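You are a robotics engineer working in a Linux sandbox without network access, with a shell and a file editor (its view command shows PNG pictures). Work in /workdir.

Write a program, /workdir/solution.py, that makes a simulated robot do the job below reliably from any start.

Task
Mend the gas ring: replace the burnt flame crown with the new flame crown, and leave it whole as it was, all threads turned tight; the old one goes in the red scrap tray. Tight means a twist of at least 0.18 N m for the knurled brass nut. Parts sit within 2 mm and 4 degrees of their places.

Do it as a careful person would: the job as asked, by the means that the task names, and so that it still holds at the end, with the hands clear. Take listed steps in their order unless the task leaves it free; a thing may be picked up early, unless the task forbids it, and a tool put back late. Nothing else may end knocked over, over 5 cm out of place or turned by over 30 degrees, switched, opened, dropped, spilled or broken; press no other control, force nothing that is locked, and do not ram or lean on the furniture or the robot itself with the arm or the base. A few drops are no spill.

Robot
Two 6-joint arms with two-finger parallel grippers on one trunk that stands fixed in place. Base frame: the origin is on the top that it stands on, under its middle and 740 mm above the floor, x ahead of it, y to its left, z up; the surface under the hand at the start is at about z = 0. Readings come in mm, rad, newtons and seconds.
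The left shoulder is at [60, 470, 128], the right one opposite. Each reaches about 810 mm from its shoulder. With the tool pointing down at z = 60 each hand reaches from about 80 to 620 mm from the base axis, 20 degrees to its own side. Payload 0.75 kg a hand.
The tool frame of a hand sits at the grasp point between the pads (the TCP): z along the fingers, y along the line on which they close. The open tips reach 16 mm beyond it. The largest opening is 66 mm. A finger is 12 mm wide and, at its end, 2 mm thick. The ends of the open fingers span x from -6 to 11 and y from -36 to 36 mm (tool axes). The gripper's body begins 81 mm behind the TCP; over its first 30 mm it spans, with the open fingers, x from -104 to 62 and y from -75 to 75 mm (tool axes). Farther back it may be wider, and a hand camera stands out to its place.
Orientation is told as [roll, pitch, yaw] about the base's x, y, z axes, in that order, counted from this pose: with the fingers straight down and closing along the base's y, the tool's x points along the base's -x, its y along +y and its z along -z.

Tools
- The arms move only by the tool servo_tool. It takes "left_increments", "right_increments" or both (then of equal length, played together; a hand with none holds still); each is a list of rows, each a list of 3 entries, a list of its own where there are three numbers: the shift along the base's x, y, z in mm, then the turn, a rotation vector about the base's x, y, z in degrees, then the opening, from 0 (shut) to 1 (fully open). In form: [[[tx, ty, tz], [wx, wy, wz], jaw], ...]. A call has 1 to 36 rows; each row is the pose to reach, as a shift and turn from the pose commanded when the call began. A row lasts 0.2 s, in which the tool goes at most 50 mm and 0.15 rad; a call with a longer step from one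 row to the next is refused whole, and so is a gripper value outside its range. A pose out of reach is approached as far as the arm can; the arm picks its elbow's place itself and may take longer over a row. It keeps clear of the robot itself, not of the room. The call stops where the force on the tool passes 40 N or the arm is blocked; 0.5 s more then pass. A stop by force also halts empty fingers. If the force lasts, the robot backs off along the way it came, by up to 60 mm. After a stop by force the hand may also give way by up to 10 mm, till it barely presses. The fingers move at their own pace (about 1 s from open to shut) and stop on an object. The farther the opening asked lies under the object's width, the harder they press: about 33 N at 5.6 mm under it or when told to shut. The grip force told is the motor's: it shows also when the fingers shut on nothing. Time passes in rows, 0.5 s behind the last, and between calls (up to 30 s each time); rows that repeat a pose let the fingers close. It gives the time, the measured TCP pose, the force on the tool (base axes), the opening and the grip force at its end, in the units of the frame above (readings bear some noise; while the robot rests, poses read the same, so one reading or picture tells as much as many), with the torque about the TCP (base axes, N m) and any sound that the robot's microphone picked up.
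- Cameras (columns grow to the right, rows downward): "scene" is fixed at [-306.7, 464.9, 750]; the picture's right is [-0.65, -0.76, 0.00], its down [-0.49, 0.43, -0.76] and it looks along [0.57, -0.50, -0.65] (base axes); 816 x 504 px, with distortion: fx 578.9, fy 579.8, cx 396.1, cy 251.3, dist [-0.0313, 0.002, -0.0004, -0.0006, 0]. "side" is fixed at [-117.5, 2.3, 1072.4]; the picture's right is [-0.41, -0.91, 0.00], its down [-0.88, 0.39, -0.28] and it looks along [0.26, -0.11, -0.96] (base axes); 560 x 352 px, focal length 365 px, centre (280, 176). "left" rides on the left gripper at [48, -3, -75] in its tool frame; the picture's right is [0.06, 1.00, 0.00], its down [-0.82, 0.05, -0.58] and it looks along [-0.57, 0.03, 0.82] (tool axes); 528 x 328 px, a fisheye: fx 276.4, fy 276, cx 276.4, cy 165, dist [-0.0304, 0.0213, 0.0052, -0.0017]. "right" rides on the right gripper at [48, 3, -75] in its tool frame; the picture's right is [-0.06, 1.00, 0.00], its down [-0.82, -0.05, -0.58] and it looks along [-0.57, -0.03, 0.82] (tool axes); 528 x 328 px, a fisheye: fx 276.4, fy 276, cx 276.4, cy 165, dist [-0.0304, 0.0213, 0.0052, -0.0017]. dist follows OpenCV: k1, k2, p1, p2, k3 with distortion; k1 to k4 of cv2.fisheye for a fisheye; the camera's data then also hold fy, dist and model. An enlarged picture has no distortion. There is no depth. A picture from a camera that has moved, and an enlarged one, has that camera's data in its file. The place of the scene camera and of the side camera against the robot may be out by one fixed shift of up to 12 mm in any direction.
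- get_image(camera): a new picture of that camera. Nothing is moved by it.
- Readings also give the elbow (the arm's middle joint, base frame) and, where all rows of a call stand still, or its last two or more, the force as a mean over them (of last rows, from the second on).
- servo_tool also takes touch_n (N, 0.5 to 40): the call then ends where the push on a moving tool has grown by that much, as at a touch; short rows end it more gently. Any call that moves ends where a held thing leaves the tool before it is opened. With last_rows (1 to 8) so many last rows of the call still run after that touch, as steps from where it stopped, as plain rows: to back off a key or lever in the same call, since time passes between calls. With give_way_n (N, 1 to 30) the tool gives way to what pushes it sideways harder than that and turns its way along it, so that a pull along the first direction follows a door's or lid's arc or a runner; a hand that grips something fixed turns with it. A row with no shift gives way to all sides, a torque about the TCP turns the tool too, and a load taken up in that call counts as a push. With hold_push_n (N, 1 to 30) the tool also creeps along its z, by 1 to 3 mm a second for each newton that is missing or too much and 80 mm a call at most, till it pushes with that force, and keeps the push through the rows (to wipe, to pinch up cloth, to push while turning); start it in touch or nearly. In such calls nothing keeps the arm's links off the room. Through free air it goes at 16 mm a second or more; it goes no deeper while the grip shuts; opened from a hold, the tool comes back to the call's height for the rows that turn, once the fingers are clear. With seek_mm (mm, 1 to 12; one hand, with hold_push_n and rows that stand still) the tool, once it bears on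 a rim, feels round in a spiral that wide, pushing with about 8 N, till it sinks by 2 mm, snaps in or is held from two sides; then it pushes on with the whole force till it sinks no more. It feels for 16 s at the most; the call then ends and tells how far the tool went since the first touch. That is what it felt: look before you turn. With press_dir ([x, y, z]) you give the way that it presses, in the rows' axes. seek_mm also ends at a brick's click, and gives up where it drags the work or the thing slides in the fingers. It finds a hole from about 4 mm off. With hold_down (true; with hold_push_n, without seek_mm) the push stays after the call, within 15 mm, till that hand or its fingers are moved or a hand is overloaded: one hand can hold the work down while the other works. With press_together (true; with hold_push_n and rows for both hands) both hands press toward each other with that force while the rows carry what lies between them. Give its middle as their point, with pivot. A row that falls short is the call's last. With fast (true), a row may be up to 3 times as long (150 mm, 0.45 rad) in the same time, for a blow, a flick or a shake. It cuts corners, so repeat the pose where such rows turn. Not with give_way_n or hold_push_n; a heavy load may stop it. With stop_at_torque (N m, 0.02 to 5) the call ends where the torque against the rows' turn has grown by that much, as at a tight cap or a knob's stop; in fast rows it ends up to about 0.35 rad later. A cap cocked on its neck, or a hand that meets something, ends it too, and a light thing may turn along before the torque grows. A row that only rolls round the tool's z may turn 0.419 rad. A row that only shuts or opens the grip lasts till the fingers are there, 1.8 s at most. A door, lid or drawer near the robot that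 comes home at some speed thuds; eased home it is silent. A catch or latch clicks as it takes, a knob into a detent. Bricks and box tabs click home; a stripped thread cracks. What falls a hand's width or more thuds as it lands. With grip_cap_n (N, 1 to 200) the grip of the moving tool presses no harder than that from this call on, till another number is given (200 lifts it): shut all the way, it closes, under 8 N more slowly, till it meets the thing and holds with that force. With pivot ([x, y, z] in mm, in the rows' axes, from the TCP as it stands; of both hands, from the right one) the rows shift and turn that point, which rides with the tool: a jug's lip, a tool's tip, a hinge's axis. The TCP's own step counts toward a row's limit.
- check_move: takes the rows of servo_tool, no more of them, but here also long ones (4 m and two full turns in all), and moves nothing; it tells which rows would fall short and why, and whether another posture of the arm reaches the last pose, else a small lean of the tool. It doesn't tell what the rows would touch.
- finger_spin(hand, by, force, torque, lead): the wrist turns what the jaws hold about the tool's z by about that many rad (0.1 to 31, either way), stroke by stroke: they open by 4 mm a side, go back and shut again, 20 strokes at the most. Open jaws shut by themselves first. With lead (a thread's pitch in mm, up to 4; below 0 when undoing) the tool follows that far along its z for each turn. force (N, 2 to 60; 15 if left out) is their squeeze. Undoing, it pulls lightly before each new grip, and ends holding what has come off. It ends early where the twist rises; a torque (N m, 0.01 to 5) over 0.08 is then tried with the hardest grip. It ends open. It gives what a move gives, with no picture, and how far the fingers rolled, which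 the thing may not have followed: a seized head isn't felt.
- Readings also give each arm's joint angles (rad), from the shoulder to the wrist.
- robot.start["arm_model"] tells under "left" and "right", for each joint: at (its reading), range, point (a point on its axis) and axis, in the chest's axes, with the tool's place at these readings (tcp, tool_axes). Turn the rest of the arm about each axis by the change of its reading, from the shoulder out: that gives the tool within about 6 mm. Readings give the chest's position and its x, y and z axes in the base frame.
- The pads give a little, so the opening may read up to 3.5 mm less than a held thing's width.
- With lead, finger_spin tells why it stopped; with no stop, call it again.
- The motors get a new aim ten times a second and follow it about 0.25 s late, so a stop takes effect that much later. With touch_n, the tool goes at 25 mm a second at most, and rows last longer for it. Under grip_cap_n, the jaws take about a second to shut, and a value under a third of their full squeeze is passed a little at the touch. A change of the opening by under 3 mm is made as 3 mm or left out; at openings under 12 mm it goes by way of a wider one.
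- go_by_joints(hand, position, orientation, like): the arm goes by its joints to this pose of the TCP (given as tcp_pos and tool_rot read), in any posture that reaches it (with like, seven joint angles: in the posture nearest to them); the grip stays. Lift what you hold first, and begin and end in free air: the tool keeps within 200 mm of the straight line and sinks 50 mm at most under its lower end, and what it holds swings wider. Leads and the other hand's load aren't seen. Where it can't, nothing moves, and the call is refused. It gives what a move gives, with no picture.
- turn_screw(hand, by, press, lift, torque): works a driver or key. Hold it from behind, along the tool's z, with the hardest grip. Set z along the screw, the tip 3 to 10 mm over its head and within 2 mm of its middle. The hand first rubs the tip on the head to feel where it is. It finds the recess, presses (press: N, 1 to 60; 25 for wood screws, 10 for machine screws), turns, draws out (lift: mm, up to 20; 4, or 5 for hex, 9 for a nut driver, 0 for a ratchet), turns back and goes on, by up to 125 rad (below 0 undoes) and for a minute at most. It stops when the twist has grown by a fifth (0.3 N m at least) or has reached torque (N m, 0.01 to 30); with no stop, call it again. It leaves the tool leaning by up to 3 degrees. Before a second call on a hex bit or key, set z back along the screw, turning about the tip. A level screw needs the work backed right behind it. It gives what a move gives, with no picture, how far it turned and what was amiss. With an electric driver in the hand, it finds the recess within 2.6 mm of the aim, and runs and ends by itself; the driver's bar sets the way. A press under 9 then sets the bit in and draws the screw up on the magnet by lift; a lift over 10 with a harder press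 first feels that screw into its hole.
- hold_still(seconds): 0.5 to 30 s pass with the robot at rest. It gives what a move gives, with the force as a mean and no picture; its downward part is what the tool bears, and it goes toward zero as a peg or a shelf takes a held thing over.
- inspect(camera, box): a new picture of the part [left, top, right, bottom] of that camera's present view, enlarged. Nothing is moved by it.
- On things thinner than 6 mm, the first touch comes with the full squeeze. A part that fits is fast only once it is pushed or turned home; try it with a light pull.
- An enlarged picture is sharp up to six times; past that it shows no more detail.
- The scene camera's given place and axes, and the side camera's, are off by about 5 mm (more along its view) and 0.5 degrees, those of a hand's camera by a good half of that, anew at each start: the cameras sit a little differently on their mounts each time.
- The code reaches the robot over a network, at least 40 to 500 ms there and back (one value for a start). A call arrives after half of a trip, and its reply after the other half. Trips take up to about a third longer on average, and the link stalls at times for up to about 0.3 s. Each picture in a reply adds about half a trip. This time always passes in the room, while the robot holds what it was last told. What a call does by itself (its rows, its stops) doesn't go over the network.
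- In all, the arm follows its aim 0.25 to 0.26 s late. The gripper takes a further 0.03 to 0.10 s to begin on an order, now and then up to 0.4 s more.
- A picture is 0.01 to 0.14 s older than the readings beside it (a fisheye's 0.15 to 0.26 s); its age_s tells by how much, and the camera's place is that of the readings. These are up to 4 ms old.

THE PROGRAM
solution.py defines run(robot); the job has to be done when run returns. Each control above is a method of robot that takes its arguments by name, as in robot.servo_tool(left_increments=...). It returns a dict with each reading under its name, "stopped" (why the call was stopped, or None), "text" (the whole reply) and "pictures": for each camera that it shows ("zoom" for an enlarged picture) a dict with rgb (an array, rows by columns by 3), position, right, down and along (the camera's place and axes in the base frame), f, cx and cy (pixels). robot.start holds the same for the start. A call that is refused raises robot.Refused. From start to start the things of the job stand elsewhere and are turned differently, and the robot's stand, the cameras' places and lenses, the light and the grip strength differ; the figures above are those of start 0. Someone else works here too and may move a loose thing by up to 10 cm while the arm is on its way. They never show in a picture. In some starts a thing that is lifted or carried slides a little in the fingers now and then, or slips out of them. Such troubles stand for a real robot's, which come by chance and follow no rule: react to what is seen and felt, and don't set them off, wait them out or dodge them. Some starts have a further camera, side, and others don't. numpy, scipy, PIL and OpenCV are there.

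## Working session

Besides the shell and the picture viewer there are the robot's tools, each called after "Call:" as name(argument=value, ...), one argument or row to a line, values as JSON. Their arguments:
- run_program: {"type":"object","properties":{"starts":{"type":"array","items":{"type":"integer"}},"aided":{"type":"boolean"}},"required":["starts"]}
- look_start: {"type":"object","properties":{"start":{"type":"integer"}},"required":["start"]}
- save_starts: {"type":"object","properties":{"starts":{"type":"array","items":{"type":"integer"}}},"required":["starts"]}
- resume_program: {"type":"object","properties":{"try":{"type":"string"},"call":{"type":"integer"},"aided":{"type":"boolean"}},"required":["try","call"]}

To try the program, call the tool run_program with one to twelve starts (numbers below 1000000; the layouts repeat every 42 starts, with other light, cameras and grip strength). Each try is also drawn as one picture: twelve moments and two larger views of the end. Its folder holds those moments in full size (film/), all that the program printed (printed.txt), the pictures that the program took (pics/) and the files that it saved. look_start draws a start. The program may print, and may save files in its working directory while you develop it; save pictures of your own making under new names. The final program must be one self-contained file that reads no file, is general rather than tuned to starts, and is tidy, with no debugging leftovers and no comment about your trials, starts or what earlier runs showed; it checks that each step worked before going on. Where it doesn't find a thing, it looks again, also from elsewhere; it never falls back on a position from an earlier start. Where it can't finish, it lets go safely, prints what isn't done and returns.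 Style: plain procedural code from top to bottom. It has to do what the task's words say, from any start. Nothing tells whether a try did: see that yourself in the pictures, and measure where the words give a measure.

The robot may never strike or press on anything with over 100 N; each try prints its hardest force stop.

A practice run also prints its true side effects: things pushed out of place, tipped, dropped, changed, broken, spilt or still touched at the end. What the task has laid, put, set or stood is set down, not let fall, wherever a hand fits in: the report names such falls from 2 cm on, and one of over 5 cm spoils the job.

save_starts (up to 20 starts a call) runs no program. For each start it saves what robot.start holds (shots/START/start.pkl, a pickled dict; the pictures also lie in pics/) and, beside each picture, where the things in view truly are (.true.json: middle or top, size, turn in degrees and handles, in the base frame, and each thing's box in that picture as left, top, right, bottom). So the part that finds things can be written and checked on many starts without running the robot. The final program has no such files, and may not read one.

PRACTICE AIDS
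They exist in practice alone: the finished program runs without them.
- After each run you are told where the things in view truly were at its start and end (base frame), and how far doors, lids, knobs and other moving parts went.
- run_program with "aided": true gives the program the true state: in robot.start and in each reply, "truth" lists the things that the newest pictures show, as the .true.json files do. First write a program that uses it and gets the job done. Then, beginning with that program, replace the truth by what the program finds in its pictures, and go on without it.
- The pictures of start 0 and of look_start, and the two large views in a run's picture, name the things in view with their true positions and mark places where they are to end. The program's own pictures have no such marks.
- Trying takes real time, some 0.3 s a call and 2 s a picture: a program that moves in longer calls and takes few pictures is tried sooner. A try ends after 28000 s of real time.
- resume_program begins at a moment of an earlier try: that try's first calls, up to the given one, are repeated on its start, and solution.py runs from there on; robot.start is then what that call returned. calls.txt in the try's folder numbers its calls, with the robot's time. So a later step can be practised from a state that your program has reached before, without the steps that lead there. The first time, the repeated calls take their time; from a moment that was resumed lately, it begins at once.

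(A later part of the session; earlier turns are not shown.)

View /tmp/m.png

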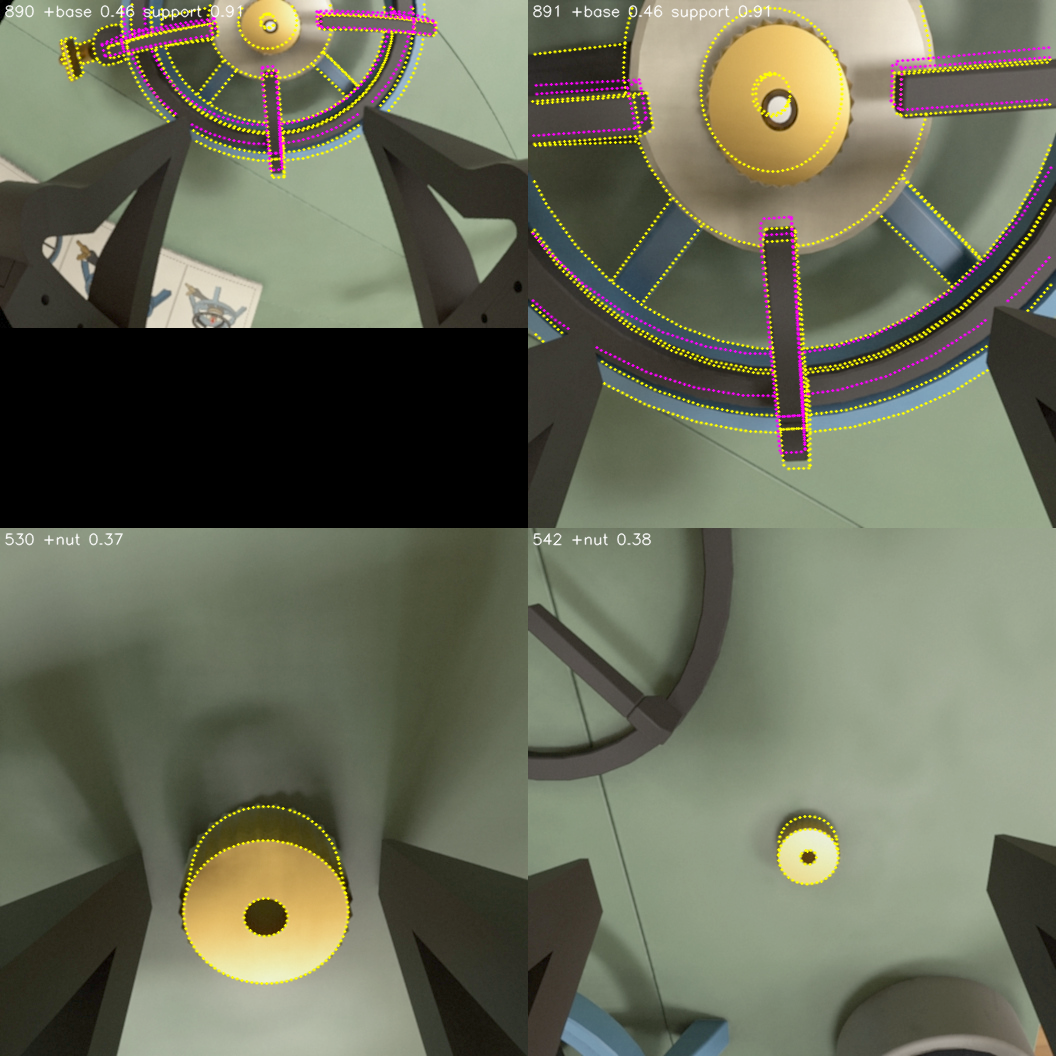

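```bash
cd /workdir; ls dev; cat dev/build.sh; wc -l dev/p?.py; cat dev/p5.py
```

```text
an1.py
base.py
build.sh
bundle.py
creep.py
debug.py
ed.py
exp1.py
exp2.py
exp3.py
exp4.py
exp5.py
fit1.py
fit2.py
fit3.py
fit3.txt
fit4.py
fit5.py
fit6.py
flip.py
g6.pkl
geo.py
gf.json
lg.py
lint.py
m1.png
margins.py
mkresume.py
mont.py
nuteval.py
nutset.py
obs3.pkl
obs4.pkl
offs.py
old
p1.py
p2.py
p3.py
p4.py
p5.py
p6.py
plot.py
prog.py
r.py
s.py
steps.py
sum.sh
t.py
table.py
tobs.py
tspot.py
vis.py
#!/bin/bash
cd /workdir; cat dev/p1.py dev/p2.py dev/p3.py dev/p4.py dev/p5.py dev/p6.py > dev/prog.py
cat dev/prog.py "$@" > solution.py; python3 -c "
import ast;ast.parse(open('solution.py').read())"; wc -l dev/prog.py
python3 dev/lint.py dev/prog.py
  103 dev/p1.py
   61 dev/p2.py
  188 dev/p3.py
  183 dev/p4.py
  242 dev/p5.py
  415 dev/p6.py
 1192 total

# ---------------------------------------------------------------- looking

CLOSE_BOX = [176, 0, 376, 200]
CELL = 3


def take_view(job, camera, box=None):
    robot = job['robot']
    reply = robot.inspect(camera=camera, box=box) if box else robot.get_image(camera=camera)
    view = as_view(reply['pictures']['zoom' if box else camera])
    if camera in job['mount']:
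        view['frame'] = tool_pose(job, camera) @ job['mount'][camera]
    return view


def fixed_views(job):
    return [take_view(job, camera) for camera in job['fixed cameras']]


def best_fit(results):
    return max(results, key=lambda result: result[1])


def find_mount(job, hand):
    """Work out where the camera sits on the hand from how it sees the fingers."""
    view = take_view(job, hand, [126, 0, 426, 300])
    view['frame'] = inv(tool_pose(job, hand)) @ view['frame']
    view['rgb'] = np.repeat(view['rgb'].max(2, keepdims=True), 3, 2)
    fingers, slack = finger_shape(job['reading'][hand + '_width']), [4, 4, 4, 0.3, 0.3, 0.3]
    frame, share, _ = best_fit(fit([view], fingers, np.eye(4), [], slack, (24, 12, 6, 4), pose((x, y, 2)))
                               for x in (-6, 0, 6) for y in (-3, 3))
    require(share > 0.6, f'the {hand} camera does not see its fingers')
    job['mount'][hand] = inv(frame) @ view['frame']


def over_seat(job, name):
    return job['pose'][name][2, 3] - SEAT[name]


def centred(job, name):
    return job['on'].get(name) == 'base' and np.hypot(*job['pose'][name][:2, 3]) < 2


def seated(job, name):
    """Whether a part lies in its place on the base; for the nut, anywhere along its thread."""
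    return (centred(job, name) and tilt_of(job['pose'][name]) < 4
            and -2 < over_seat(job, name) < 2 + THREAD * (name == 'nut'))


def fitted_parts(job, name):
    """The seated parts that help to measure a thing. A crown doesn't: it turns freely, and its teeth mislead."""
    return [part for part in load(job, name) if seated(job, part) and 'crown' not in part]


def whole_shape(job, name):
    return joined(SHAPE[name], *[placed(SHAPE[part], job['pose'][part]) for part in fitted_parts(job, name)])


def surroundings(job, name=None):
    """The fingers and all known things, but for this one and its fitted parts, as (shape, pose) pairs."""
    things = [other for other in job['on'] if known(job, other) and other not in [name] + fitted_parts(job, name)]
    return ([(finger_shape(job['reading'][hand + '_width']), tool_pose(job, hand)) for hand in HANDS]
            + [(SHAPE[other], where(job, other)) for other in things])


def askew(name, frame):
    """Whether a thing on the table is seen tilted by more than the errors of arm and picture explain."""
    return tilt_of(frame) > (45 if name == 'nut' else 14)


def countersunk(view, frame):
    """Whether the nut has its underside up, where the dark bore is wider."""
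    angle = np.radians(np.arange(0, 360, 15))
    circles = [np.c_[r * np.cos(angle), r * np.sin(angle), np.full(24, HEIGHT['nut'])] for r in (3.8, 5.3)]
    inner, outer = sample(view['rgb'], project(view, carry(frame, circles)))[..., 0]
    return np.mean(inner < 0.72 * outer) > 0.5


def trim_arm(job, hand, frame):
    """A thing that stands flat on the table shows the arm's error. Returns its corrected pose."""
    before = tool_pose(job, hand)
    tilt = np.degrees(np.cross(frame[:3, 2], UP))
    rise = -(moved(before, np.r_[0, 0, 0, tilt]) @ inv(before) @ frame)[2, 3]
    job['trim'][hand] += carry(pose(turn=(0, 0, -polar(job, hand, before)[1])), [(0, 0, rise), tilt])
    return tool_pose(job, hand) @ inv(before) @ frame


def turns(name, limit=180):
    """The turns, up to a limit either way, in which a thing looks different."""
    angles = np.arange(0, REPEAT[name], 5) - REPEAT[name] // 10 * 5
    return angles[abs(angles) <= limit]


def locate(job, views, name, places, radius):
    """The best fit of a thing that lies, perhaps askew, within radius of one of these places."""
    shape, others = whole_shape(job, name), surroundings(job, name)
    starts = [start for place in places for start in likeliest(sweep(views[0], shape, place, radius, turns(name)), 2)]
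    return best_fit(fit(views, shape, start, others, [5, 5, 5, 8, 8, 5], (16, 10, 6, 4))
                    for start in places[:1] + starts)


def follow(job, views, name, rises):
    """Measure a part near its last place, also so many mm higher or lower. Tells whether it was seen."""
    guess = where(job, name)
    result = fit(views, SHAPE[name], guess, surroundings(job, name), [2, 2, 2, 2, 2, 2])
    if result[1] < 0.55:
        result = best_fit([result, locate(job, views, name, [moved(guess, rise * UP) for rise in rises], 12)])
    if result[1] > 0.3:
        note(job, name, job['on'][name], result[0])
    return result[1] > 0.3


def see_part(job, views, name):
    """Measure how a part lies on the base or in the tray. In its seat it can only shift, and the nut only rise."""
    body, others, rise = job['on'][name], surroundings(job, name), np.clip(over_seat(job, name), 0, THREAD)
    require_found(job, name, follow(job, views, name, (0, -3, 3)))
    if name == 'nut' and centred(job, name):
        place, slack = pose((SEAT[name] + rise) * UP), [0.1, 0.1, 3, 0.01, 0.01, 2]
    elif seated(job, name):
        place, slack = upright(job['pose'][name], SEAT[name]), [1, 1, 0.01, 0.01, 0.01, 2]
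    else:
        return
    note(job, name, body, fit(views, SHAPE[name], where(job, body) @ place, others, slack, (12, 6, 4))[0])


def see_body(job, hand, views, name, radius):
    """Measure where a thing on the table stands, and with that the arm's own error."""
    shape, guess, others = whole_shape(job, name), where(job, name), surroundings(job, name)
    tilt = 0.2 if name in ('tray', 'cap', 'nut') else 3
    slack, reaches = [10, 10, 10, tilt, tilt, 5], (20, 10, 6, 4)
    best = fit(views, shape, guess, others, slack, reaches)
    for span in (radius, 15):
        if best[1] < 0.7:
            starts = likeliest(sweep(views[0], shape, best[0] if best[1] > 0.4 else guess, span, turns(name, 40)), 3)
            best = best_fit([best] + [fit(views, shape, start, others, slack, reaches) for start in starts])
    frame, share, _ = best
    require_found(job, name, share > 0.45)
    if name == 'nut' and not askew(name, frame) and countersunk(views[1], frame):
        frame = frame @ pose(HEIGHT[name] * UP) @ DOWN
    note(job, name, 'table', frame if askew(name, frame) else trim_arm(job, hand, frame))


def observe(job, hand, name=None, radius=30):
    """Look with a hand's camera at what the hand holds, and at a thing that is within radius of its last place."""
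    views = [take_view(job, hand), take_view(job, hand, CLOSE_BOX)]
    for held in load(job, hand):
        follow(job, views, held, (0, -4, -8, -12))
    if name:
        body = name if job['on'][name] == 'table' else job['on'][name]
        see_body(job, hand, views, body, radius)
        for view in views:
            view['frame'] = tool_pose(job, hand) @ job['mount'][hand]
        if name != body:
            see_part(job, views, name)
    return views


def paint_seen(view, points):
    """The paint that the picture shows at each point, judged against the green of the table; -1 out of sight."""
    tints = tint(view['rgb'])
    green = np.minimum(-tints[..., 1], tints[..., 2])
    tints += tint(PAINT[TABLE]) - np.median(tints[green > np.percentile(green, 80)], 0)
    seen = cv2.remap(tints, project(view, points).astype(np.float32), None, cv2.INTER_LINEAR, borderValue=[np.nan] * 3)
    distance = np.linalg.norm(seen[..., None, :] - tint(PAINT[:FINGER]), axis=-1)
    return np.where(np.isnan(seen[..., 0]), -1, distance.argmin(-1))


def blobs(view, name):
    """The likeliest places for a thing: patches of its paint and size with bare table round them."""
    grid = np.dstack(np.meshgrid(np.arange(-30, 660, CELL), np.arange(-630, 630, CELL), 40 if name == 'base' else 10))
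    paint = paint_seen(view, grid)
    ticks = np.arange(-(2 * RADIUS[name] // CELL), 2 * RADIUS[name] // CELL + 1) * CELL
    radius = np.hypot(*np.meshgrid(ticks, ticks)) / RADIUS[name]
    score = np.ones(paint.shape, np.float32)
    for wanted, zone in ((COLOUR[name], np.clip(4.4 - 4 * radius, 0, 1)), (TABLE, abs(radius - 1.6) < 0.3)):
        score *= cv2.filter2D(np.float32(paint == wanted), -1, zone / zone.sum(), borderType=cv2.BORDER_CONSTANT)
    peaks = (score >= cv2.dilate(score, np.ones((9, 9)))) & (score > 0.02)
    return likeliest(zip(score[peaks], map(pose, grid[peaks] * [1, 1, 0])), 4, 1.5 * RADIUS[name])


def postures(name, place):
    """The ways in which a thing can lie at a place on the table: flat, and the nut also on its side."""
    side = pose((-HEIGHT['nut'] / 2, 0, WIDTH['nut'] / 2), (0, 90, 0))
    return [place] + [place @ pose(turn=heading * UP) @ side for heading in range(0, 180, 20) if name == 'nut']


def note_found(job, name, frame):
    """Note a thing that has turned up, with what it lies on."""
    note(job, name, 'table', frame if askew(name, frame) else upright(frame))
    for body, floor in (('base', 20), ('tray', -20)) if name in SEAT else ():
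        if np.hypot(*gap(where(job, body), frame)[:2]) < RADIUS[body] - 18 and frame[2, 3] > floor:
            note(job, name, body, frame)


def spot(job, camera, name):
    """Look for a thing on all the table that a camera sees, and check its shape in enlarged pictures."""
    view, shape, others = take_view(job, camera), whole_shape(job, name), surroundings(job, name)
    size = np.array(view['rgb'].shape[1::-1])
    for place in blobs(view, name):
        guess = place @ pose(turn=yaw_of(job['pose'].get(name, place)) * UP)
        pixels = project(view, carry(guess, RADIUS[name] * np.r_[np.eye(3), -np.eye(3)]))
        side = int(np.clip(1.6 * np.ptp(pixels, axis=0).max(), 120, size.min()))
        corner = np.clip(pixels.mean(0) - side / 2, 0, size - side).astype(int)
        zoom = take_view(job, camera, np.r_[corner, corner + side].tolist())
        starts = [start for posture in postures(name, guess)
                  for start in likeliest(sweep(zoom, shape, posture, 10 + RADIUS[name] / 3, turns(name)), 4)]
        frame, share, count = best_fit(fit([zoom], shape, start, others, [10, 10, 8, 3, 3, 5])
                                       for start in [guess] + starts)
        if share > 0.5 and count > (300 if name == 'base' else 40):
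            return note_found(job, name, frame)


def spot_near(job, name):
    """Look from above for a thing round its last place, where it may also lie on top of another."""
    place = where(job, name)
    hand = min(HANDS, key=lambda side: polar(job, side, place)[0])
    use(job, hand)
    tools = [at_height(aimed(job, hand, place[:3, 3], roll) @ pose((60, 0, 0)), CARRY_HEIGHT + 30) for roll in ROLLS]
    travel(job, hand, easiest(job, hand, tools))
    places = postures(name, place) + [upright(place, height) for height in range(11, 80, 11) if name in SEAT]
    frame, share, _ = locate(job, observe(job, hand), name, places, 110)
    if share > 0.45:
        note_found(job, name, frame)
        observe(job, hand, name)


def search(job, name):
    """Find a lost thing: round its last place, with the fixed cameras, then with the hands' from several places."""
    if name in job['pose'] and not known(job, name):
        spot_near(job, name)
    for camera in job['fixed cameras']:
        if not known(job, name):
            use(job, None)
            spot(job, camera, name)
    for x, y, roll in [(x, y, roll) for roll in (0, 120, -120) for x, y in ((260, 360), (200, 150), (420, 400))]:
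        for hand, side in zip(HANDS, (1, -1)):
            if not known(job, name):
                use(job, hand)
                travel(job, hand, aimed(job, hand, (x, side * y, 250), side * roll))
                spot(job, hand, name)
    require(known(job, name), f'the {name} is nowhere to be seen')
```

```bash
cd /workdir; cat dev/p3.py; cat dev/p2.py
```

```text
# ---------------------------------------------------------------- fitting shapes to pictures

def as_view(picture):
    """A picture with its camera: pose, focal lengths, centre, and the lens as a table of ideal and bent radii."""
    frame = pose(picture['position'])
    frame[:3, :3] = Rotation.from_matrix(np.c_[picture['right'], picture['down'], picture['along']]).as_matrix()
    fisheye = picture.get('model') == 'fisheye'
    ideal = np.tan(np.linspace(1e-6, 1.5, 500))
    bent = np.arctan(ideal) if fisheye else ideal
    bent = bent * np.polyval(np.r_[1, picture.get('dist', [])[:4 if fisheye else 2]][::-1], bent ** 2)
    return {'frame': frame, 'ideal': ideal, 'bent': bent,
            'f': np.array([picture['f'], picture.get('fy', picture['f'])]),
            'centre': np.array([picture['cx'], picture['cy']]) - 0.5,
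            'rgb': cv2.GaussianBlur(picture['rgb'].astype(np.float32), (0, 0), 0.7)}


def project(view, points):
    local = carry(inv(view['frame']), points)
    flat = local[..., :2] / np.maximum(local[..., 2:], 1)
    radius = np.linalg.norm(flat, axis=-1, keepdims=True)
    return view['centre'] + view['f'] * flat * np.interp(radius, view['ideal'], view['bent'] / view['ideal'])


def rays(view, pixels):
    flat = (np.asarray(pixels, float) - view['centre']) / view['f']
    radius = np.linalg.norm(flat, axis=-1, keepdims=True)
    ahead = np.interp(radius, view['bent'], view['bent'] / view['ideal'])
    return unit(np.concatenate([flat, ahead], -1) @ view['frame'][:3, :3].T)


def sample(picture, pixels):
    return cv2.remap(picture, np.float32(pixels), None, cv2.INTER_LINEAR, borderMode=cv2.BORDER_REPLICATE)


def tint(rgb):
    """Brightness and two colour ratios, as logarithms: their differences don't depend on the light."""
    r, g, b = np.moveaxis(np.log(rgb + 12), -1, 0)
    return np.stack([0.08 * (r + g + b), 1.3 * (r - g), g - b], -1)


def first_hits(view, scene, pixels):
    """Distance to, and paint of, what each pixel shows of the scene's (shape, pose) pairs."""
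    eye = view['frame'][:3, 3]
    quads = np.concatenate([carry(frame, shape['quads']) for shape, frame in scene]) - eye
    normals = np.concatenate([shape['normals'] @ frame[:3, :3].T for shape, frame in scene])
    paint = np.concatenate([shape['paint'] for shape, _ in scene])
    offset = np.sum(normals * quads.mean(1), 1)
    front = offset < -1e-6
    quads, normals, paint, offset = quads[front], normals[front], paint[front], offset[front]
    walls = np.cross(quads, np.roll(quads, -1, 1))
    walls *= np.sign(np.sum(walls.sum(1) * quads.mean(1), 1))[:, None, None]
    sight = rays(view, pixels)
    inside = np.ones((len(quads), len(sight)), bool)
    for k in range(4):
        inside &= walls[:, k].astype(np.float32) @ sight.T.astype(np.float32) >= -1e-4
    face, ray = np.nonzero(inside)
    depth = offset[face] / np.minimum(np.sum(normals[face] * sight[ray], 1), -1e-9)
    order = np.argsort(-depth)
    distance, seen = np.full(len(sight), np.inf), np.full(len(sight), TABLE)
    distance[ray[order]], seen[ray[order]] = depth[order], paint[face[order]]
    return distance, seen


def outline(view, shape, frame, others, spacing=6):
    """Visible edge points of a shape, with their normals in the picture and the paint on either side."""
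    edges = shape['edges']
    toward = carry(inv(frame), view['frame'][:3, 3]) - edges[:, 0]
    front = np.sum(edges[:, 2:] * toward[:, None], 2) > 0
    crease = front.all(1) & (np.sum(edges[:, 2] * edges[:, 3], 1) < 0.3)
    edges = edges[(front[:, 0] != front[:, 1]) | crease]
    along = np.diff(project(view, carry(frame, edges[:, :2])), axis=1)[:, 0]
    run = np.r_[0, np.cumsum(np.minimum(np.linalg.norm(along, axis=1), 600))]
    index, share = np.divmod(np.interp(np.arange(1, run[-1], spacing), run, np.arange(len(run))), 1)
    index = index.astype(int)
    points = edges[index, 0] + share[:, None] * (edges[index, 1] - edges[index, 0])
    normals = unit(along[index])[:, ::-1] * [1, -1]
    pixels = project(view, carry(frame, points))
    keep = np.all((pixels > 4) & (pixels < np.array(view['rgb'].shape[1::-1]) - 5), 1)
    points, normals, pixels = points[keep], normals[keep], pixels[keep]
    probes = np.concatenate([pixels + k * normals for k in (0, -2, 2)])
    distance, paint = (x.reshape(3, -1) for x in first_hits(view, [(shape, frame)] + others, probes))
    keep = distance[0] > np.linalg.norm(carry(frame, points) - view['frame'][:3, 3], axis=1) - 0.3
    if shape['paint'][0] != FINGER:
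        keep &= np.all(paint != FINGER, 0)
    return points[keep], normals[keep], paint[1:, keep]


def edge_candidates(view, pixels, normals, paint, reach):
    """Places along each normal where the picture has an edge, and how well each suits the expected paint."""
    steps = np.arange(-reach - 3, reach + 4)
    lines = pixels[:, None] + steps[:, None] * normals[:, None]
    sideways = normals[:, None, ::-1] * [1, -1]
    colour = np.mean([sample(view['rgb'], lines + k * sideways) for k in (-1.5, 0, 1.5)], 0)
    slope = np.linalg.norm(colour[:, 3:-1] - colour[:, 1:-3], axis=2)
    before, here, after = slope[:, :-2], slope[:, 1:-1], slope[:, 2:]
    peak = (here > before) & (here >= after)
    places = steps[3:-3] + np.clip(0.5 * (after - before) / (2 * here - before - after + 1e-6), -0.5, 0.5)
    tints = tint(colour)
    change = tints[:, 5:-1] - tints[:, 1:-5]
    wanted = tint(PAINT[paint[1]]) - tint(PAINT[paint[0]])
    suits = np.einsum('nkc,nc->nk', change, wanted) / (np.sum(wanted ** 2, 1)[:, None] + 1e-9)
    suits = np.clip(suits / 0.4 - 0.15, 0, 1) * np.clip(np.einsum('nkc,nc->nk', unit(change), unit(wanted)) / 0.7, 0, 1)
    glare, shiny = np.int8(colour[..., 0] > 235), np.int8(paint == BRASS)
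    suits[(glare[:, 5:-1] - glare[:, 1:-5]) * (shiny[1] - shiny[0])[:, None] > 0] = 1
    suits[paint[0] == paint[1]] = 0.35
    return places, peak * suits * np.clip((here - 2.5) / 6, 0, 1)


def fit(views, shape, guess, others, slack, reaches=(16, 7, 4), start=None):
    """Fit a shape's edges to the views. slack: how far (mm, degrees) each of the six axes may be off the guess.

    Returns the pose, the share of the outline that was found, and the number of outline points."""
    frame = guess if start is None else start
    slack = np.array(slack, float)
    for reach in reaches:
        found = []
        for view in views:
            points, normals, paint = outline(view, shape, frame, others)
            if len(points):
                pixels = project(view, carry(frame, points))
                slopes = [np.sum((project(view, carry(moved(frame, 0.01 * axis), points)) - pixels) * normals, 1) / 0.01
                          for axis in np.eye(6)]
                places, merit = edge_candidates(view, pixels, normals, paint, reach)
                found.append((np.transpose(slopes), places, merit, paint[0] != paint[1]))
        if not found:
            return guess, 0.0, 0
        slopes, places, merit, telling = (np.concatenate(column) for column in zip(*found))
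        step = np.zeros(6)
        for width in np.geomspace(reach / 2, max(reach / 8, 0.8), 12):
            weight = merit * np.exp(-0.5 * ((places - (slopes @ step)[:, None]) / width) ** 2)
            total = weight.sum(1) + 1e-9
            aim = (weight * places).sum(1) / total
            trust = total / (total + 0.3) / (1 + width) ** 2
            step = np.linalg.solve((slopes.T * trust) @ slopes + np.diag(slack ** -2),
                                   (slopes.T * trust) @ aim - gap(guess, frame) * slack ** -2)
        frame = moved(frame, step)
    return frame, float(np.sum(total[telling] > 0.25) / max(telling.sum(), 60)), int(telling.sum())


def on_plane(view, pixels, height):
    """Where the pixels' rays meet a level plane."""
    sight, eye = rays(view, pixels), view['frame'][:3, 3]
    return eye + sight * (height - eye[2]) / np.minimum(sight[..., 2:], -1e-3)


def sweep(view, shape, guess, radius, yaws):
    """Slide a shape's outline over the picture, up to radius and at these turns: (score, pose) where it suits."""
    corners = carry(guess, shape['quads']).reshape(-1, 3)
    height = np.percentile(corners[:, 2], 60)
    size = np.linalg.norm(corners[:, :2] - guess[:2, 3], axis=1).max()
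    cell = max(size / 60, radius / 110, 0.7)
    span = int(radius / cell)
    half = span + int(2 * size / cell)
    ticks = np.arange(-half, half + 1) * cell
    plane = np.dstack([*np.meshgrid(ticks + guess[0, 3], ticks + guess[1, 3]), np.full((len(ticks),) * 2, height)])
    level = sample(view['rgb'], project(view, plane))
    slopes = np.dstack(np.gradient(cv2.GaussianBlur(tint(level), (0, 0), 1.2), axis=(1, 0)))
    best = []
    for yaw in yaws:
        frame = guess @ pose(turn=(0, 0, yaw))
        points, normals, paint = outline(view, shape, frame, [], 3)
        pixels = project(view, carry(frame, points))
        places = on_plane(view, pixels, height)
        across = unit(on_plane(view, pixels + normals[:, ::-1] * [1, -1], height) - places)[:, 1::-1] * [1, -1]
        cells = np.rint((places[:, :2] - guess[:2, 3]) / cell).astype(int) + half - span
        wanted = tint(PAINT[paint[1]]) - tint(PAINT[paint[0]])
        usable = np.flatnonzero((paint[0] != paint[1]) & np.all((cells >= 0) & (cells <= 2 * (half - span)), 1))
        score = np.zeros((2 * span + 1,) * 2, np.float32)
        usable = usable[::len(usable) // 200 + 1]
        for k in usable:
            kernel = np.outer(across[k], wanted[k]).ravel() * 6 / (wanted[k] @ wanted[k])
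            window = slopes[cells[k, 1]:cells[k, 1] + len(score), cells[k, 0]:cells[k, 0] + len(score)]
            score += np.clip(cv2.transform(window, kernel[None]), -0.3, 1) / len(usable)
        rows, columns = np.nonzero((score >= cv2.dilate(score, np.ones((7, 7)))) & (score > 0.6 * score.max()))
        best += [(value, moved(frame, ((c - span) * cell, (r - span) * cell, 0)))
                 for value, r, c in sorted(zip(score[rows, columns], rows, columns))[-3:]]
    return best


def likeliest(scored, count, apart=0):
    """The best few of the (score, pose) pairs that lie so many mm apart."""
    frames = []
    for _, frame in sorted(scored, key=lambda pair: -pair[0]):
        if all(np.linalg.norm(gap(frame, other)[:3]) >= apart for other in frames):
            frames.append(frame)
    return frames[:count]



def base_shape():
    """The casting, with its origin on the table under the stud and x along the gas pipe."""
    between, pipe = QUARTERS + 45, pose((0, 0, 26.6), (0, 90, 0))
    rim = [(66.2, 42), (81.5, 42), (83.3, 60.7), (81.9, 62.1), (77.5, 62.1), (76, 60), (76, 56), (66.2, 56)]
    return joined(
        lathe(rim, BLUE, 36),
        ribs([(26, 27.3), (76, 27.3), (76, 40.2), (26, 40.2)], 9.9, BLUE, between),
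        ribs([(94.8, 0), (111.8, 0), (83.9, 49.7), (72.4, 49.7)], 17.4, BLUE, between),
        lathe([(0, 20), (29.7, 20), (31.9, 36), (31.9, 46), (20.5, 46), (20.5, 51), (19, 54), (0, 54)], IRON),
        lathe([(0, 50), (3, 50), (3, 69), (0, 69)], IRON, 16),
        lathe([(0, 69), (3, 69), (3, 80), (2.1, 81), (0, 81)], STEEL, 16),
        lathe([(0, 20), (11.4, 20), (9.4, 90), (14.3, 112), (14.3, 122), (0, 122)], IRON, 16, pipe),
        lathe([(0, 122), (8, 122), (8, 148), (4, 148), (4, 166), (0, 166)], BRASS, 12, pipe),
        ribs([(136, 42), (140, 42), (140, 53), (136, 53)], 29, BRASS, [0]))


def support_shape():
    return joined(lathe([(66.2, 0), (75, 0), (75, 7.5), (74.5, 8), (66.7, 8), (66.2, 7.5)], IRON, 36),
                  ribs([(21.1, 28.4), (60.4, 22.2), (60.4, 38), (21.1, 38)], 5.7, IRON, QUARTERS),
                  ribs([(64.2, 8), (73.6, 8), (73.6, 34), (69.6, 38), (60.4, 38), (60.4, 22.2)], 5.7, IRON, QUARTERS))


def crown_shape(paint, tooth_paint):
    shape = joined(lathe([(21.6, 0), (28, 0), (28, 8.9), (21.6, 8.9)], paint),
                   ribs([(21.6, 8.9), (28, 8.9), (28, 14), (21.6, 14)], 4.3, paint, np.arange(24) * 15))
    shape['paint'][shape['quads'][..., 2].min(1) > 13] = tooth_paint
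    return shape


def tray_shape():
    angle = np.radians(QUARTERS[:, None] + [0, 30, 60, 90]).ravel()
    corners = np.repeat([(55, 40), (-55, 40), (-55, -40), (55, -40)], 4, 0)
    return skin([np.c_[scale * (corners + r * np.c_[np.cos(angle), np.sin(angle)]), np.full(16, z)]
                 for scale, r, z in ((0, 0, 0), (1, 10, 0), (1, 10, 25), (1, 7.7, 25), (1, 7.7, 4), (0, 0, 4))], RED)


def finger_shape(width):
    """Both fingers in the tool frame. Only the edges that reach the tips are kept for fitting."""
    sections = [(16, 2, 2, 1, 1), (16, -2.6, 7.5, -0.1, 1.5), (-25, -17.4, 15.5, 4.1, 20.1),
                (-25.1, -21, 21, 2, 42), (-60, -21, 21, 2, 42), (-60, 0, 0, 22, 22)]
    rings = np.array([[(x0, y0, z), (x1, y0, z), (x1, y1, z), (x0, y1, z)] for z, x0, x1, y0, y1 in sections])
    shape = joined(*[skin((rings + [0.4, width / 2, 0]) * [1, side, 1], FINGER) for side in (-1, 1)])
    shape['edges'] = shape['edges'][shape['edges'][:, :2, 2].max(1) > 0]
    return shape


QUARTERS = np.arange(4) * 90
SHAPE = {'base': base_shape(), 'old crown': crown_shape(SOOT, RUST), 'new crown': crown_shape(BRASS, BRASS),
         'cap': lathe([(3.6, 0), (30, 0), (30, 7.2), (28.2, 9), (3.6, 9)], ENAMEL),
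         'nut': lathe([(3.3, 0), (12.5, 0), (12.4, 13), (3.3, 13)], BRASS),
         'support': support_shape(), 'tray': tray_shape()}
SEAT = {'old crown': 46, 'new crown': 46, 'cap': 60, 'nut': 69, 'support': 56}
WIDTH = {'old crown': 56, 'new crown': 56, 'cap': 60, 'nut': 25.5, 'support': 5.7}
HEIGHT = {'base': 81, 'tray': 25, 'old crown': 14, 'new crown': 14, 'cap': 9, 'nut': 13, 'support': 38}
RADIUS = {'base': 112, 'tray': 78, 'old crown': 28, 'new crown': 28, 'cap': 30, 'nut': 13, 'support': 75}
COLOUR = {'base': BLUE, 'tray': RED, 'old crown': IRON, 'new crown': BRASS, 'cap': ENAMEL, 'nut': BRASS,
          'support': IRON}
REPEAT = {'base': 360, 'tray': 180, 'old crown': 15, 'new crown': 15, 'cap': 5, 'nut': 5, 'support': 90}
THREAD = 6
```

```bash
cd /workdir; cat dev/p6.py
```

```text
# ---------------------------------------------------------------- picking and placing

ENTRY = {'support': 6, 'new crown': 8, 'cap': 21, 'nut': 6}
PAD_MIDDLE = 2
HAND_OUTLINE = [(x, y * side, z) for side in (-1, 1) for x, y, z in
                ((0, 60, 0), (-20, 85, -28), (20, 85, -28), (-80, 35, -85), (-115, 30, -85), (70, 25, -65))]
WORK_AREA = np.mgrid[60:331:10, -400:401:10, 0:1].reshape(3, -1).T


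def choose_arm(job, *names):
    """The hand, and the least lean, with which all these things are in reach."""
    frames = [where(job, name) for name in names if name != 'table']
    hand = min(HANDS, key=lambda side: max(polar(job, side, frame)[0] for frame in frames))
    far = max(frames, key=lambda frame: polar(job, hand, frame)[0])[:3, 3]
    return hand, min(range(0, 41, 10), key=lambda lean: lean + 5 * strain(job, hand, aimed(job, hand, far, 0, lean)))


def grip_pose(job, hand, name, roll=0, lean=0):
    """Where the tool has to be to take a thing: the support by one of its ribs, a round part across its middle."""
    frame = where(job, name)
    if name == 'support':
        return frame @ pose(turn=roll * UP) @ pose((33, 0, 36)) @ DOWN
    tips = frame[:3, 3] + (frame[:3, 2] - UP) * HEIGHT[name] / 2 + UP * (1.2 + WIDTH[name] / 40 + abs(lean) / 12)
    return aimed(job, hand, tips, roll, lean) @ pose((-PAD_MIDDLE, 0, 0))


def crowding(job, name, tools, views):
    """A cost for each pose: for having the hand near other things, or where no view shows bare table behind it."""
    points = np.array([carry(tool, HAND_OUTLINE) for tool in tools])
    cost = 20 * np.all([paint_seen(view, points) != TABLE for view in views], 0)
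    for other in set(load(job, 'table')) - {name}:
        x, y, z = np.moveaxis(points - where(job, other)[:3, 3], -1, 0)
        cost += 150 * ((np.hypot(x, y) < RADIUS[other]) & (z < HEIGHT[other] + 10))
    return cost.sum(1)


def choose_roll(job, hand, name, lean, views):
    """An easy roll that takes the thing squarely and leaves the hand room."""
    rolls = QUARTERS if name == 'support' else ROLLS
    tools = [grip_pose(job, hand, name, roll, lean) for roll in rolls]
    cost = [effort(job, hand, tool) + 5000 * max(abs(tool[:, 1] @ where(job, name)[:, 2]) - 0.1, 0) for tool in tools]
    if job['on'][name] == 'table' and name != 'support':
        cost += crowding(job, name, tools, views)
    return rolls[np.argmin(cost)]


def reach_round(job, hand, name, lean):
    """Bring the open fingers round a thing, looking again on the way down, and shut them."""
    use(job, hand)
    views = fixed_views(job)
    job['jaw'][hand] = 1.0
    for radius in (110, 30):
        way = choose_roll(job, hand, name, lean, views), lean
        travel(job, hand, at_height(grip_pose(job, hand, name, *way), CARRY_HEIGHT))
        observe(job, hand, name, radius)
    settle(job, hand, moved(grip_pose(job, hand, name, *way), 26 * UP), 2)
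    observe(job, hand, name)
    job['jaw'][hand] = min((WIDTH[name] + 14) / FULL_OPENING, 1.0)
    settle(job, hand, moved(grip_pose(job, hand, name, *way), 14 * UP), 1)
    glide(job, hand, moved(grip_pose(job, hand, name, *way), 5 * UP))
    settle(job, hand, grip_pose(job, hand, name, *way), 1)
    observe(job, hand, name)
    settle(job, hand, grip_pose(job, hand, name, *way), 0.8)
    take_hold(job, hand, name)


def take_hold(job, hand, name):
    set_jaw(job, hand, 0)
    require(grips(job, hand, name), f'the fingers did not close on the {name}')


def lift(job, hand, name):
    """Draw a gripped part straight up, in short steps till it is clear."""
    start = tool_pose(job, hand)
    body, frame = job['on'][name], where(job, name)
    note(job, name, hand, frame)
    for _ in range(14):
        error = gap(tool_pose(job, hand), start)
        if error[2] < -20:
            break
        servo(job, hand, [np.r_[5 * UP, 0, 0, 0] + swing(job, hand, error[:3] * [0.7, 0.7, 0])])
        if push(job, hand) < -11:
            sink(job, hand, start, 99)
            note(job, name, body, frame)
            require(False, f'the {name} does not come off')
    settle(job, hand, at_height(start, CARRY_HEIGHT), 4)


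def sink(job, hand, target, free):
    """Lower the tool in short steps till it bears on something, steering while it is `free` mm above the target."""
    start = max(job['reading'][hand + '_wrist_force'][2], 1.5)
    for _ in range(30):
        error = gap(tool_pose(job, hand), target)
        steer = swing(job, hand, error[:3] * [0.8, 0.8, 0]) * (-error[2] > free)
        servo(job, hand, [np.r_[-2.5 * UP, 0, 0, 0] + steer])
        if job['reading'][hand + '_wrist_force'][2] > start + 5:
            break
    return tool_pose(job, hand)[2, 3] - target[2, 3]


def let_go(job, hand, name, body):
    """Leave a part that bears on something."""
    note(job, name, body, where(job, name))
    servo(job, hand, [np.r_[4 * UP, 0, 0, 0]])
    set_jaw(job, hand, WIDTH[name] + 14)
    settle(job, hand, moved(tool_pose(job, hand), 35 * UP), 4)
    set_jaw(job, hand, FULL_OPENING)


def carry_pose(job, hand, name, frame):
    """The easiest tool pose that has the held part at a pose; a round part may be turned about its axis."""
    angles = [0] if name == 'support' else range(0, 360, 15)
    return easiest(job, hand, [frame @ pose(turn=angle * UP) @ inv(job['pose'][name]) for angle in angles])


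def free_spot(job, hand, name, taken):
    """A place on the table near the base and in easy reach, away from all known things and the points taken."""
    base = where(job, 'base')
    blocks = [(where(job, other)[:3, 3], RADIUS[other]) for other in load(job, 'table')]
    blocks += [(carry(base, (140, 0, 0)), 35), (np.zeros(3), 70), (job['shoulder'][hand] * [1, 1, 0], 130)]
    blocks += [(point, 0) for point in taken]
    room = np.min([np.linalg.norm(WORK_AREA - centre, axis=1) - radius for centre, radius in blocks], 0)
    reach = np.linalg.norm((WORK_AREA - job['shoulder'][hand])[:, :2], axis=1)
    cramped = np.maximum(max(RADIUS[name], 35) + 30 - room, 0) + np.maximum(reach - 480, 0)
    shifts = WORK_AREA - base[:3, 3]
    return moved(base, shifts[np.argmin(np.linalg.norm(shifts, axis=1) + 20 * cramped)])


def bare_spot(job, hand, name):
    """Carry a part over a free place and see that nothing has come to lie there."""
    taken = []
    ticks = np.arange(-RADIUS[name] - 20, RADIUS[name] + 21, CELL)
    square = np.dstack(np.meshgrid(ticks, ticks, 0))
    for _ in range(4):
        frame = free_spot(job, hand, name, taken)
        tool = carry_pose(job, hand, name, frame)
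        travel(job, hand, at_height(tool if tilt_of(tool) > 125 else aimed(job, hand, frame[:3, 3]), CARRY_HEIGHT))
        view, grid = observe(job, hand)[0], carry(frame, square)
        odd = (paint_seen(view, grid) > TABLE) & (np.linalg.norm(square, axis=2) < ticks[-1])
        odd[odd] = first_hits(view, surroundings(job), project(view, grid[odd]))[1] == TABLE
        odd = cv2.erode(np.uint8(odd), np.ones((2, 2))) > 0
        if odd.sum() < 12:
            return frame
        taken += list(grid[odd])
    require(False, 'there is no free place on the table')


def set_down(job, hand, name, goal):
    if goal == 'tray':
        travel(job, hand, at_height(carry_pose(job, hand, name, where(job, goal)), CARRY_HEIGHT))
        observe(job, hand, goal, 110)
        travel(job, hand, carry_pose(job, hand, name, moved(where(job, goal), 45 * UP)))
        observe(job, hand, goal)
        frame = moved(where(job, goal), 4 * UP)
    else:
        frame = bare_spot(job, hand, name)
    target = carry_pose(job, hand, name, frame)
    settle(job, hand, moved(target, 14 * UP), 3)
    require(abs(sink(job, hand, target, 99)) < 12, f'the {name} does not come down flat')
    let_go(job, hand, name, goal)


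def tip_over(job, hand, name):
    """Set a part down leaning so far that it tips onto its next side. A sideways lean keeps the wrist bent."""
    place = bare_spot(job, hand, name)[:3, 3]
    tools = [aimed(job, hand, place + 12 * UP, roll, 42) for roll in ROLLS if 60 <= abs(roll) <= 120]
    cost = crowding(job, name, tools, fixed_views(job)) + [effort(job, hand, tool) for tool in tools]
    target = tools[np.argmin(cost)]
    travel(job, hand, moved(target, 16 * UP))
    sink(job, hand, target, 99)
    let_go(job, hand, name, 'table')
    lose(job, name)
    search(job, name)


def seat_pose(job, hand, name, above=0):
    """The tool pose that has the held part so far above where it comes to rest on the base."""
    height = SEAT[name] + THREAD * (name == 'nut') + above
    return carry_pose(job, hand, name, where(job, 'base') @ pose(height * UP))


def put_on(job, hand, name):
    """Line a part up over its seat by sight and lower it; where it lands on an edge, lift it and line it up anew."""
    for radius in (110, 30):
        travel(job, hand, at_height(seat_pose(job, hand, name), CARRY_HEIGHT))
        observe(job, hand, 'base', radius)
    for _ in range(5):
        for above, within in ((14, 1.5), (5, 0.8)):
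            settle(job, hand, seat_pose(job, hand, name, ENTRY[name] + above), within)
            observe(job, hand, 'base')
        settle(job, hand, seat_pose(job, hand, name, ENTRY[name] + 3), 0.4)
        sink(job, hand, seat_pose(job, hand, name), ENTRY[name] - 2)
        observe(job, hand, 'base')
        if abs(gap(tool_pose(job, hand), seat_pose(job, hand, name))[2]) < 2:
            let_go(job, hand, name, 'base')
            return
        servo(job, hand, [np.r_[15 * UP, 0, 0, 0]])
    require(False, f'the {name} does not go into its seat')

# ---------------------------------------------------------------- turning the nut

STROKE = 300
CLEAR_OF_NUT = 38
TIGHT = 0.18


def roll_wrist(job, hand, angle, rise=0, pace=22, **options):
    """Turn the last joint alone; a positive angle is anticlockwise from above."""
    axis = job['roll axis'][hand]
    servo(job, hand, np.linspace(0, np.r_[0, 0, rise, axis * angle], int(abs(angle) / pace) + 2)[1:], **options)


def find_roll_axis(job, hand, end):
    """The sagging tool isn't where it is commanded: learn the commanded axis from how free rolls wobble."""
    job['roll axis'][hand] = -tool_pose(job, hand)[:3, 2]
    for roll, gain, pace in ((-end, 1, 8), (0, 1, 22), (end, 0.5, 22)):
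        before = tool_pose(job, hand)
        roll_wrist(job, hand, roll - roll_of(job, hand, before), pace=pace)
        after = tool_pose(job, hand)
        turn = (after @ inv(before))[:3, :3] - np.eye(3)
        job['roll axis'][hand] = unit(job['roll axis'][hand] - gain * np.linalg.pinv(turn, 0.1) @ turn @ after[:3, 2])


def wind_up(job, hand, roll):
    """Bring the hand over the nut with its wrist rolled to where a stroke begins."""
    use(job, hand)
    for radius in (110, 30):
        travel(job, hand, at_height(grip_pose(job, hand, 'nut'), CARRY_HEIGHT))
        observe(job, hand, 'nut', radius)
    settle(job, hand, at_height(grip_pose(job, hand, 'nut'), 125), 2)
    find_roll_axis(job, hand, roll)
    set_jaw(job, hand, CLEAR_OF_NUT)
    settle(job, hand, aimed(job, hand, where(job, 'nut')[:3, 3] + 20 * UP, roll), 2)


def grip_nut(job, hand, aside=0, above=3.2):
    """Centre the open fingers on the nut at the wrist's present roll, and shut them."""
    observe(job, hand, 'nut')
    require(seated(job, 'nut'), 'the nut is not on its stud')
    roll = roll_of(job, hand, tool_pose(job, hand))
    settle(job, hand, aimed(job, hand, where(job, 'nut')[:3, 3] + above * UP, roll) @ pose((-aside, 0, 0)), 0.9)
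    take_hold(job, hand, 'nut')


def twist_steps(job, hand, angle, count):
    """Roll in short steps while the fingers keep their hold: the torque (N m) against each step."""
    twists = []
    while len(twists) < count and job['reading'][hand + '_width'] > 23:
        roll_wrist(job, hand, angle)
        twists.append(np.sign(angle) * np.dot(job['reading'][hand + '_moment'], tool_pose(job, hand)[:3, 2]))
    return twists


def wrench(job, hand, sense):
    """A short, hard turn with the nut in the middle of the pads: the twist it bore, less the wrist's friction."""
    friction = np.mean(twist_steps(job, hand, 1.5 * sense, 4))
    grip_nut(job, hand, 1.5)
    twists = twist_steps(job, hand, 2.5 * sense, 13)
    set_jaw(job, hand, CLEAR_OF_NUT)
    return np.convolve(twists + [0], np.ones(3) / 3).max() - friction


def unscrew(job, hand):
    """Undo the nut stroke by stroke till it is seen at the top of its thread, and take a fresh grip on it."""
    wind_up(job, hand, -STROKE / 2)
    if over_seat(job, 'nut') < 1.5:
        wrench(job, hand, 1)
    for _ in range(12):
        roll_wrist(job, hand, -STROKE / 2 - roll_of(job, hand, tool_pose(job, hand)))
        grip_nut(job, hand)
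        roll_wrist(job, hand, STROKE, 0.8)
        set_jaw(job, hand, CLEAR_OF_NUT)
        if over_seat(job, 'nut') > THREAD - 0.4:
            break
    roll_wrist(job, hand, -STROKE / 2)
    grip_nut(job, hand, PAD_MIDDLE, 1.5)
    require(over_seat(job, 'nut') > THREAD - 1.5, 'the nut does not come loose')


def tighten(job, hand):
    """Wrench the seated nut with fresh grips till it has borne clearly more than the twist that is asked."""
    twists = []
    while len(twists) < 7 and sum(twist > TIGHT + 0.03 for twist in twists) < 3:
        twists.append(wrench(job, hand, -1))
    require(sorted(twists)[-2] > TIGHT, f'the nut bore only {max(twists):.2f} N m')


def screw_on(job, hand):
    """Run the nut down stroke by stroke till it is felt and seen on the cap, and tighten it."""
    wind_up(job, hand, STROKE / 2)
    for _ in range(16):
        grip_nut(job, hand)
        roll_wrist(job, hand, -STROKE, -0.8, 22 if over_seat(job, 'nut') > 2 else 9, stop_at_torque=0.12)
        stopped = job['reading']['stopped']
        set_jaw(job, hand, CLEAR_OF_NUT)
        if not stopped:
            roll_wrist(job, hand, STROKE)
            continue
        wind_up(job, hand, STROKE / 2)
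        observe(job, hand, 'nut')
        if over_seat(job, 'nut') < 1.2:
            return tighten(job, hand)
    require(False, 'the nut does not run down its thread')

# ---------------------------------------------------------------- the job

STEPS = [('support', 'table'), ('nut', 'table'), ('cap', 'table'), ('old crown', 'tray'),
         ('new crown', 'base'), ('cap', 'base'), ('nut', 'base'), ('support', 'base')]


def arrived(job, name, goal):
    if goal == 'base':
        return seated(job, name) and (name != 'support' or abs(yaw_of(job['pose'][name])) < 2.5)
    return job['on'][name] == goal and (goal == 'table' or job['pose'][name][2, 3] < 9)


def pick_up(job, name, goal):
    """Take a part from wherever it lies; one that is overturned, so that it can be tipped over afterwards."""
    hand, lean = choose_arm(job, name, goal)
    tilt = tilt_of(where(job, name))
    if name == 'nut' and seated(job, name):
        unscrew(job, hand)
    else:
        reach_round(job, hand, name, lean if tilt < 60 else 0 if tilt < 120 else -30)
        require(name != 'nut' or not seated(job, name), 'the nut is still on its thread')
    lift(job, hand, name)


def put_away(job, name, goal):
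    hand = job['on'][name]
    if tilt_of(DOWN @ job['pose'][name]) > 60:
        tip_over(job, hand, name)
    elif goal == 'base':
        put_on(job, hand, name)
    else:
        set_down(job, hand, name, goal)


def bring(job, name, goal):
    """One step of the job, from wherever the part is now."""
    for hand in HANDS:
        if hand not in job['mount']:
            park(job, hand)
            find_mount(job, hand)
    for thing in ('base', 'tray', 'new crown', name):
        search(job, thing)
    if not arrived(job, name, goal):
        if job['on'][name] not in HANDS:
            pick_up(job, name, goal)
        put_away(job, name, goal)
        observe(job, job['busy'], name)
        require(arrived(job, name, goal), f'the {name} does not lie right')
    if (name, goal) == ('nut', 'base'):
        screw_on(job, choose_arm(job, name)[0])


def back_off(job):
    """After a trouble: open the fingers unless they carry something, and rise."""
    for hand in HANDS:
        if not load(job, hand):
            set_jaw(job, hand, job['reading'][hand + '_width'] + 10)
        tool = tool_pose(job, hand)
        glide(job, hand, at_height(tool, max(tool[2, 3], CARRY_HEIGHT)))
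        if not load(job, hand):
            set_jaw(job, hand, FULL_OPENING)


def manage(job, name, goal):
    """Try a step a few times, backing off after each trouble. Tells whether it is done."""
    for attempt in range(8):
        try:
            if attempt:
                back_off(job)
            bring(job, name, goal)
            return True
        except (RuntimeError, job['robot'].Refused) as trouble:
            print(f'Bringing the {name} to the {goal}: {trouble}.')
    return False


def clear_hands(job):
    """Set down what is still held, and take the arm away from the work."""
    for _ in range(3):
        try:
            back_off(job)
            for name in load(job, job['busy']):
                put_away(job, name, 'table')
            return use(job, None)
        except (RuntimeError, job['robot'].Refused) as trouble:
            print(f'Clearing the hands: {trouble}.')
    print('Not done: the hands are not clear.')


def mend(job):
    steps = list(STEPS)
    while steps and manage(job, *steps[0]):
        del steps[0]
    clear_hands(job)
    for name, goal in steps:
        print(f'Not done: bringing the {name} to the {goal}.')
    if not steps:
        print('The gas ring is mended.')


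def run(robot):
    chest = np.array(robot.start['chest position'])
    stack = ('old crown', 'cap', 'nut', 'support')
    job = {'robot': robot, 'reading': robot.start, 'busy': None, 'jaw': dict.fromkeys(HANDS, 1.0),
           'shoulder': {hand: chest + robot.start['arm_model'][hand]['point'][1] for hand in HANDS},
           'mount': {}, 'trim': {hand: np.zeros((2, 3)) for hand in HANDS}, 'roll axis': dict.fromkeys(HANDS, UP),
           'fixed cameras': [camera for camera in ('side', 'scene') if camera in robot.start['pictures']],
           'lost': {'base', 'tray', 'new crown'},
           'on': dict.fromkeys(stack, 'base'), 'pose': {name: pose(SEAT[name] * UP) for name in stack}}
    mend(job)
```

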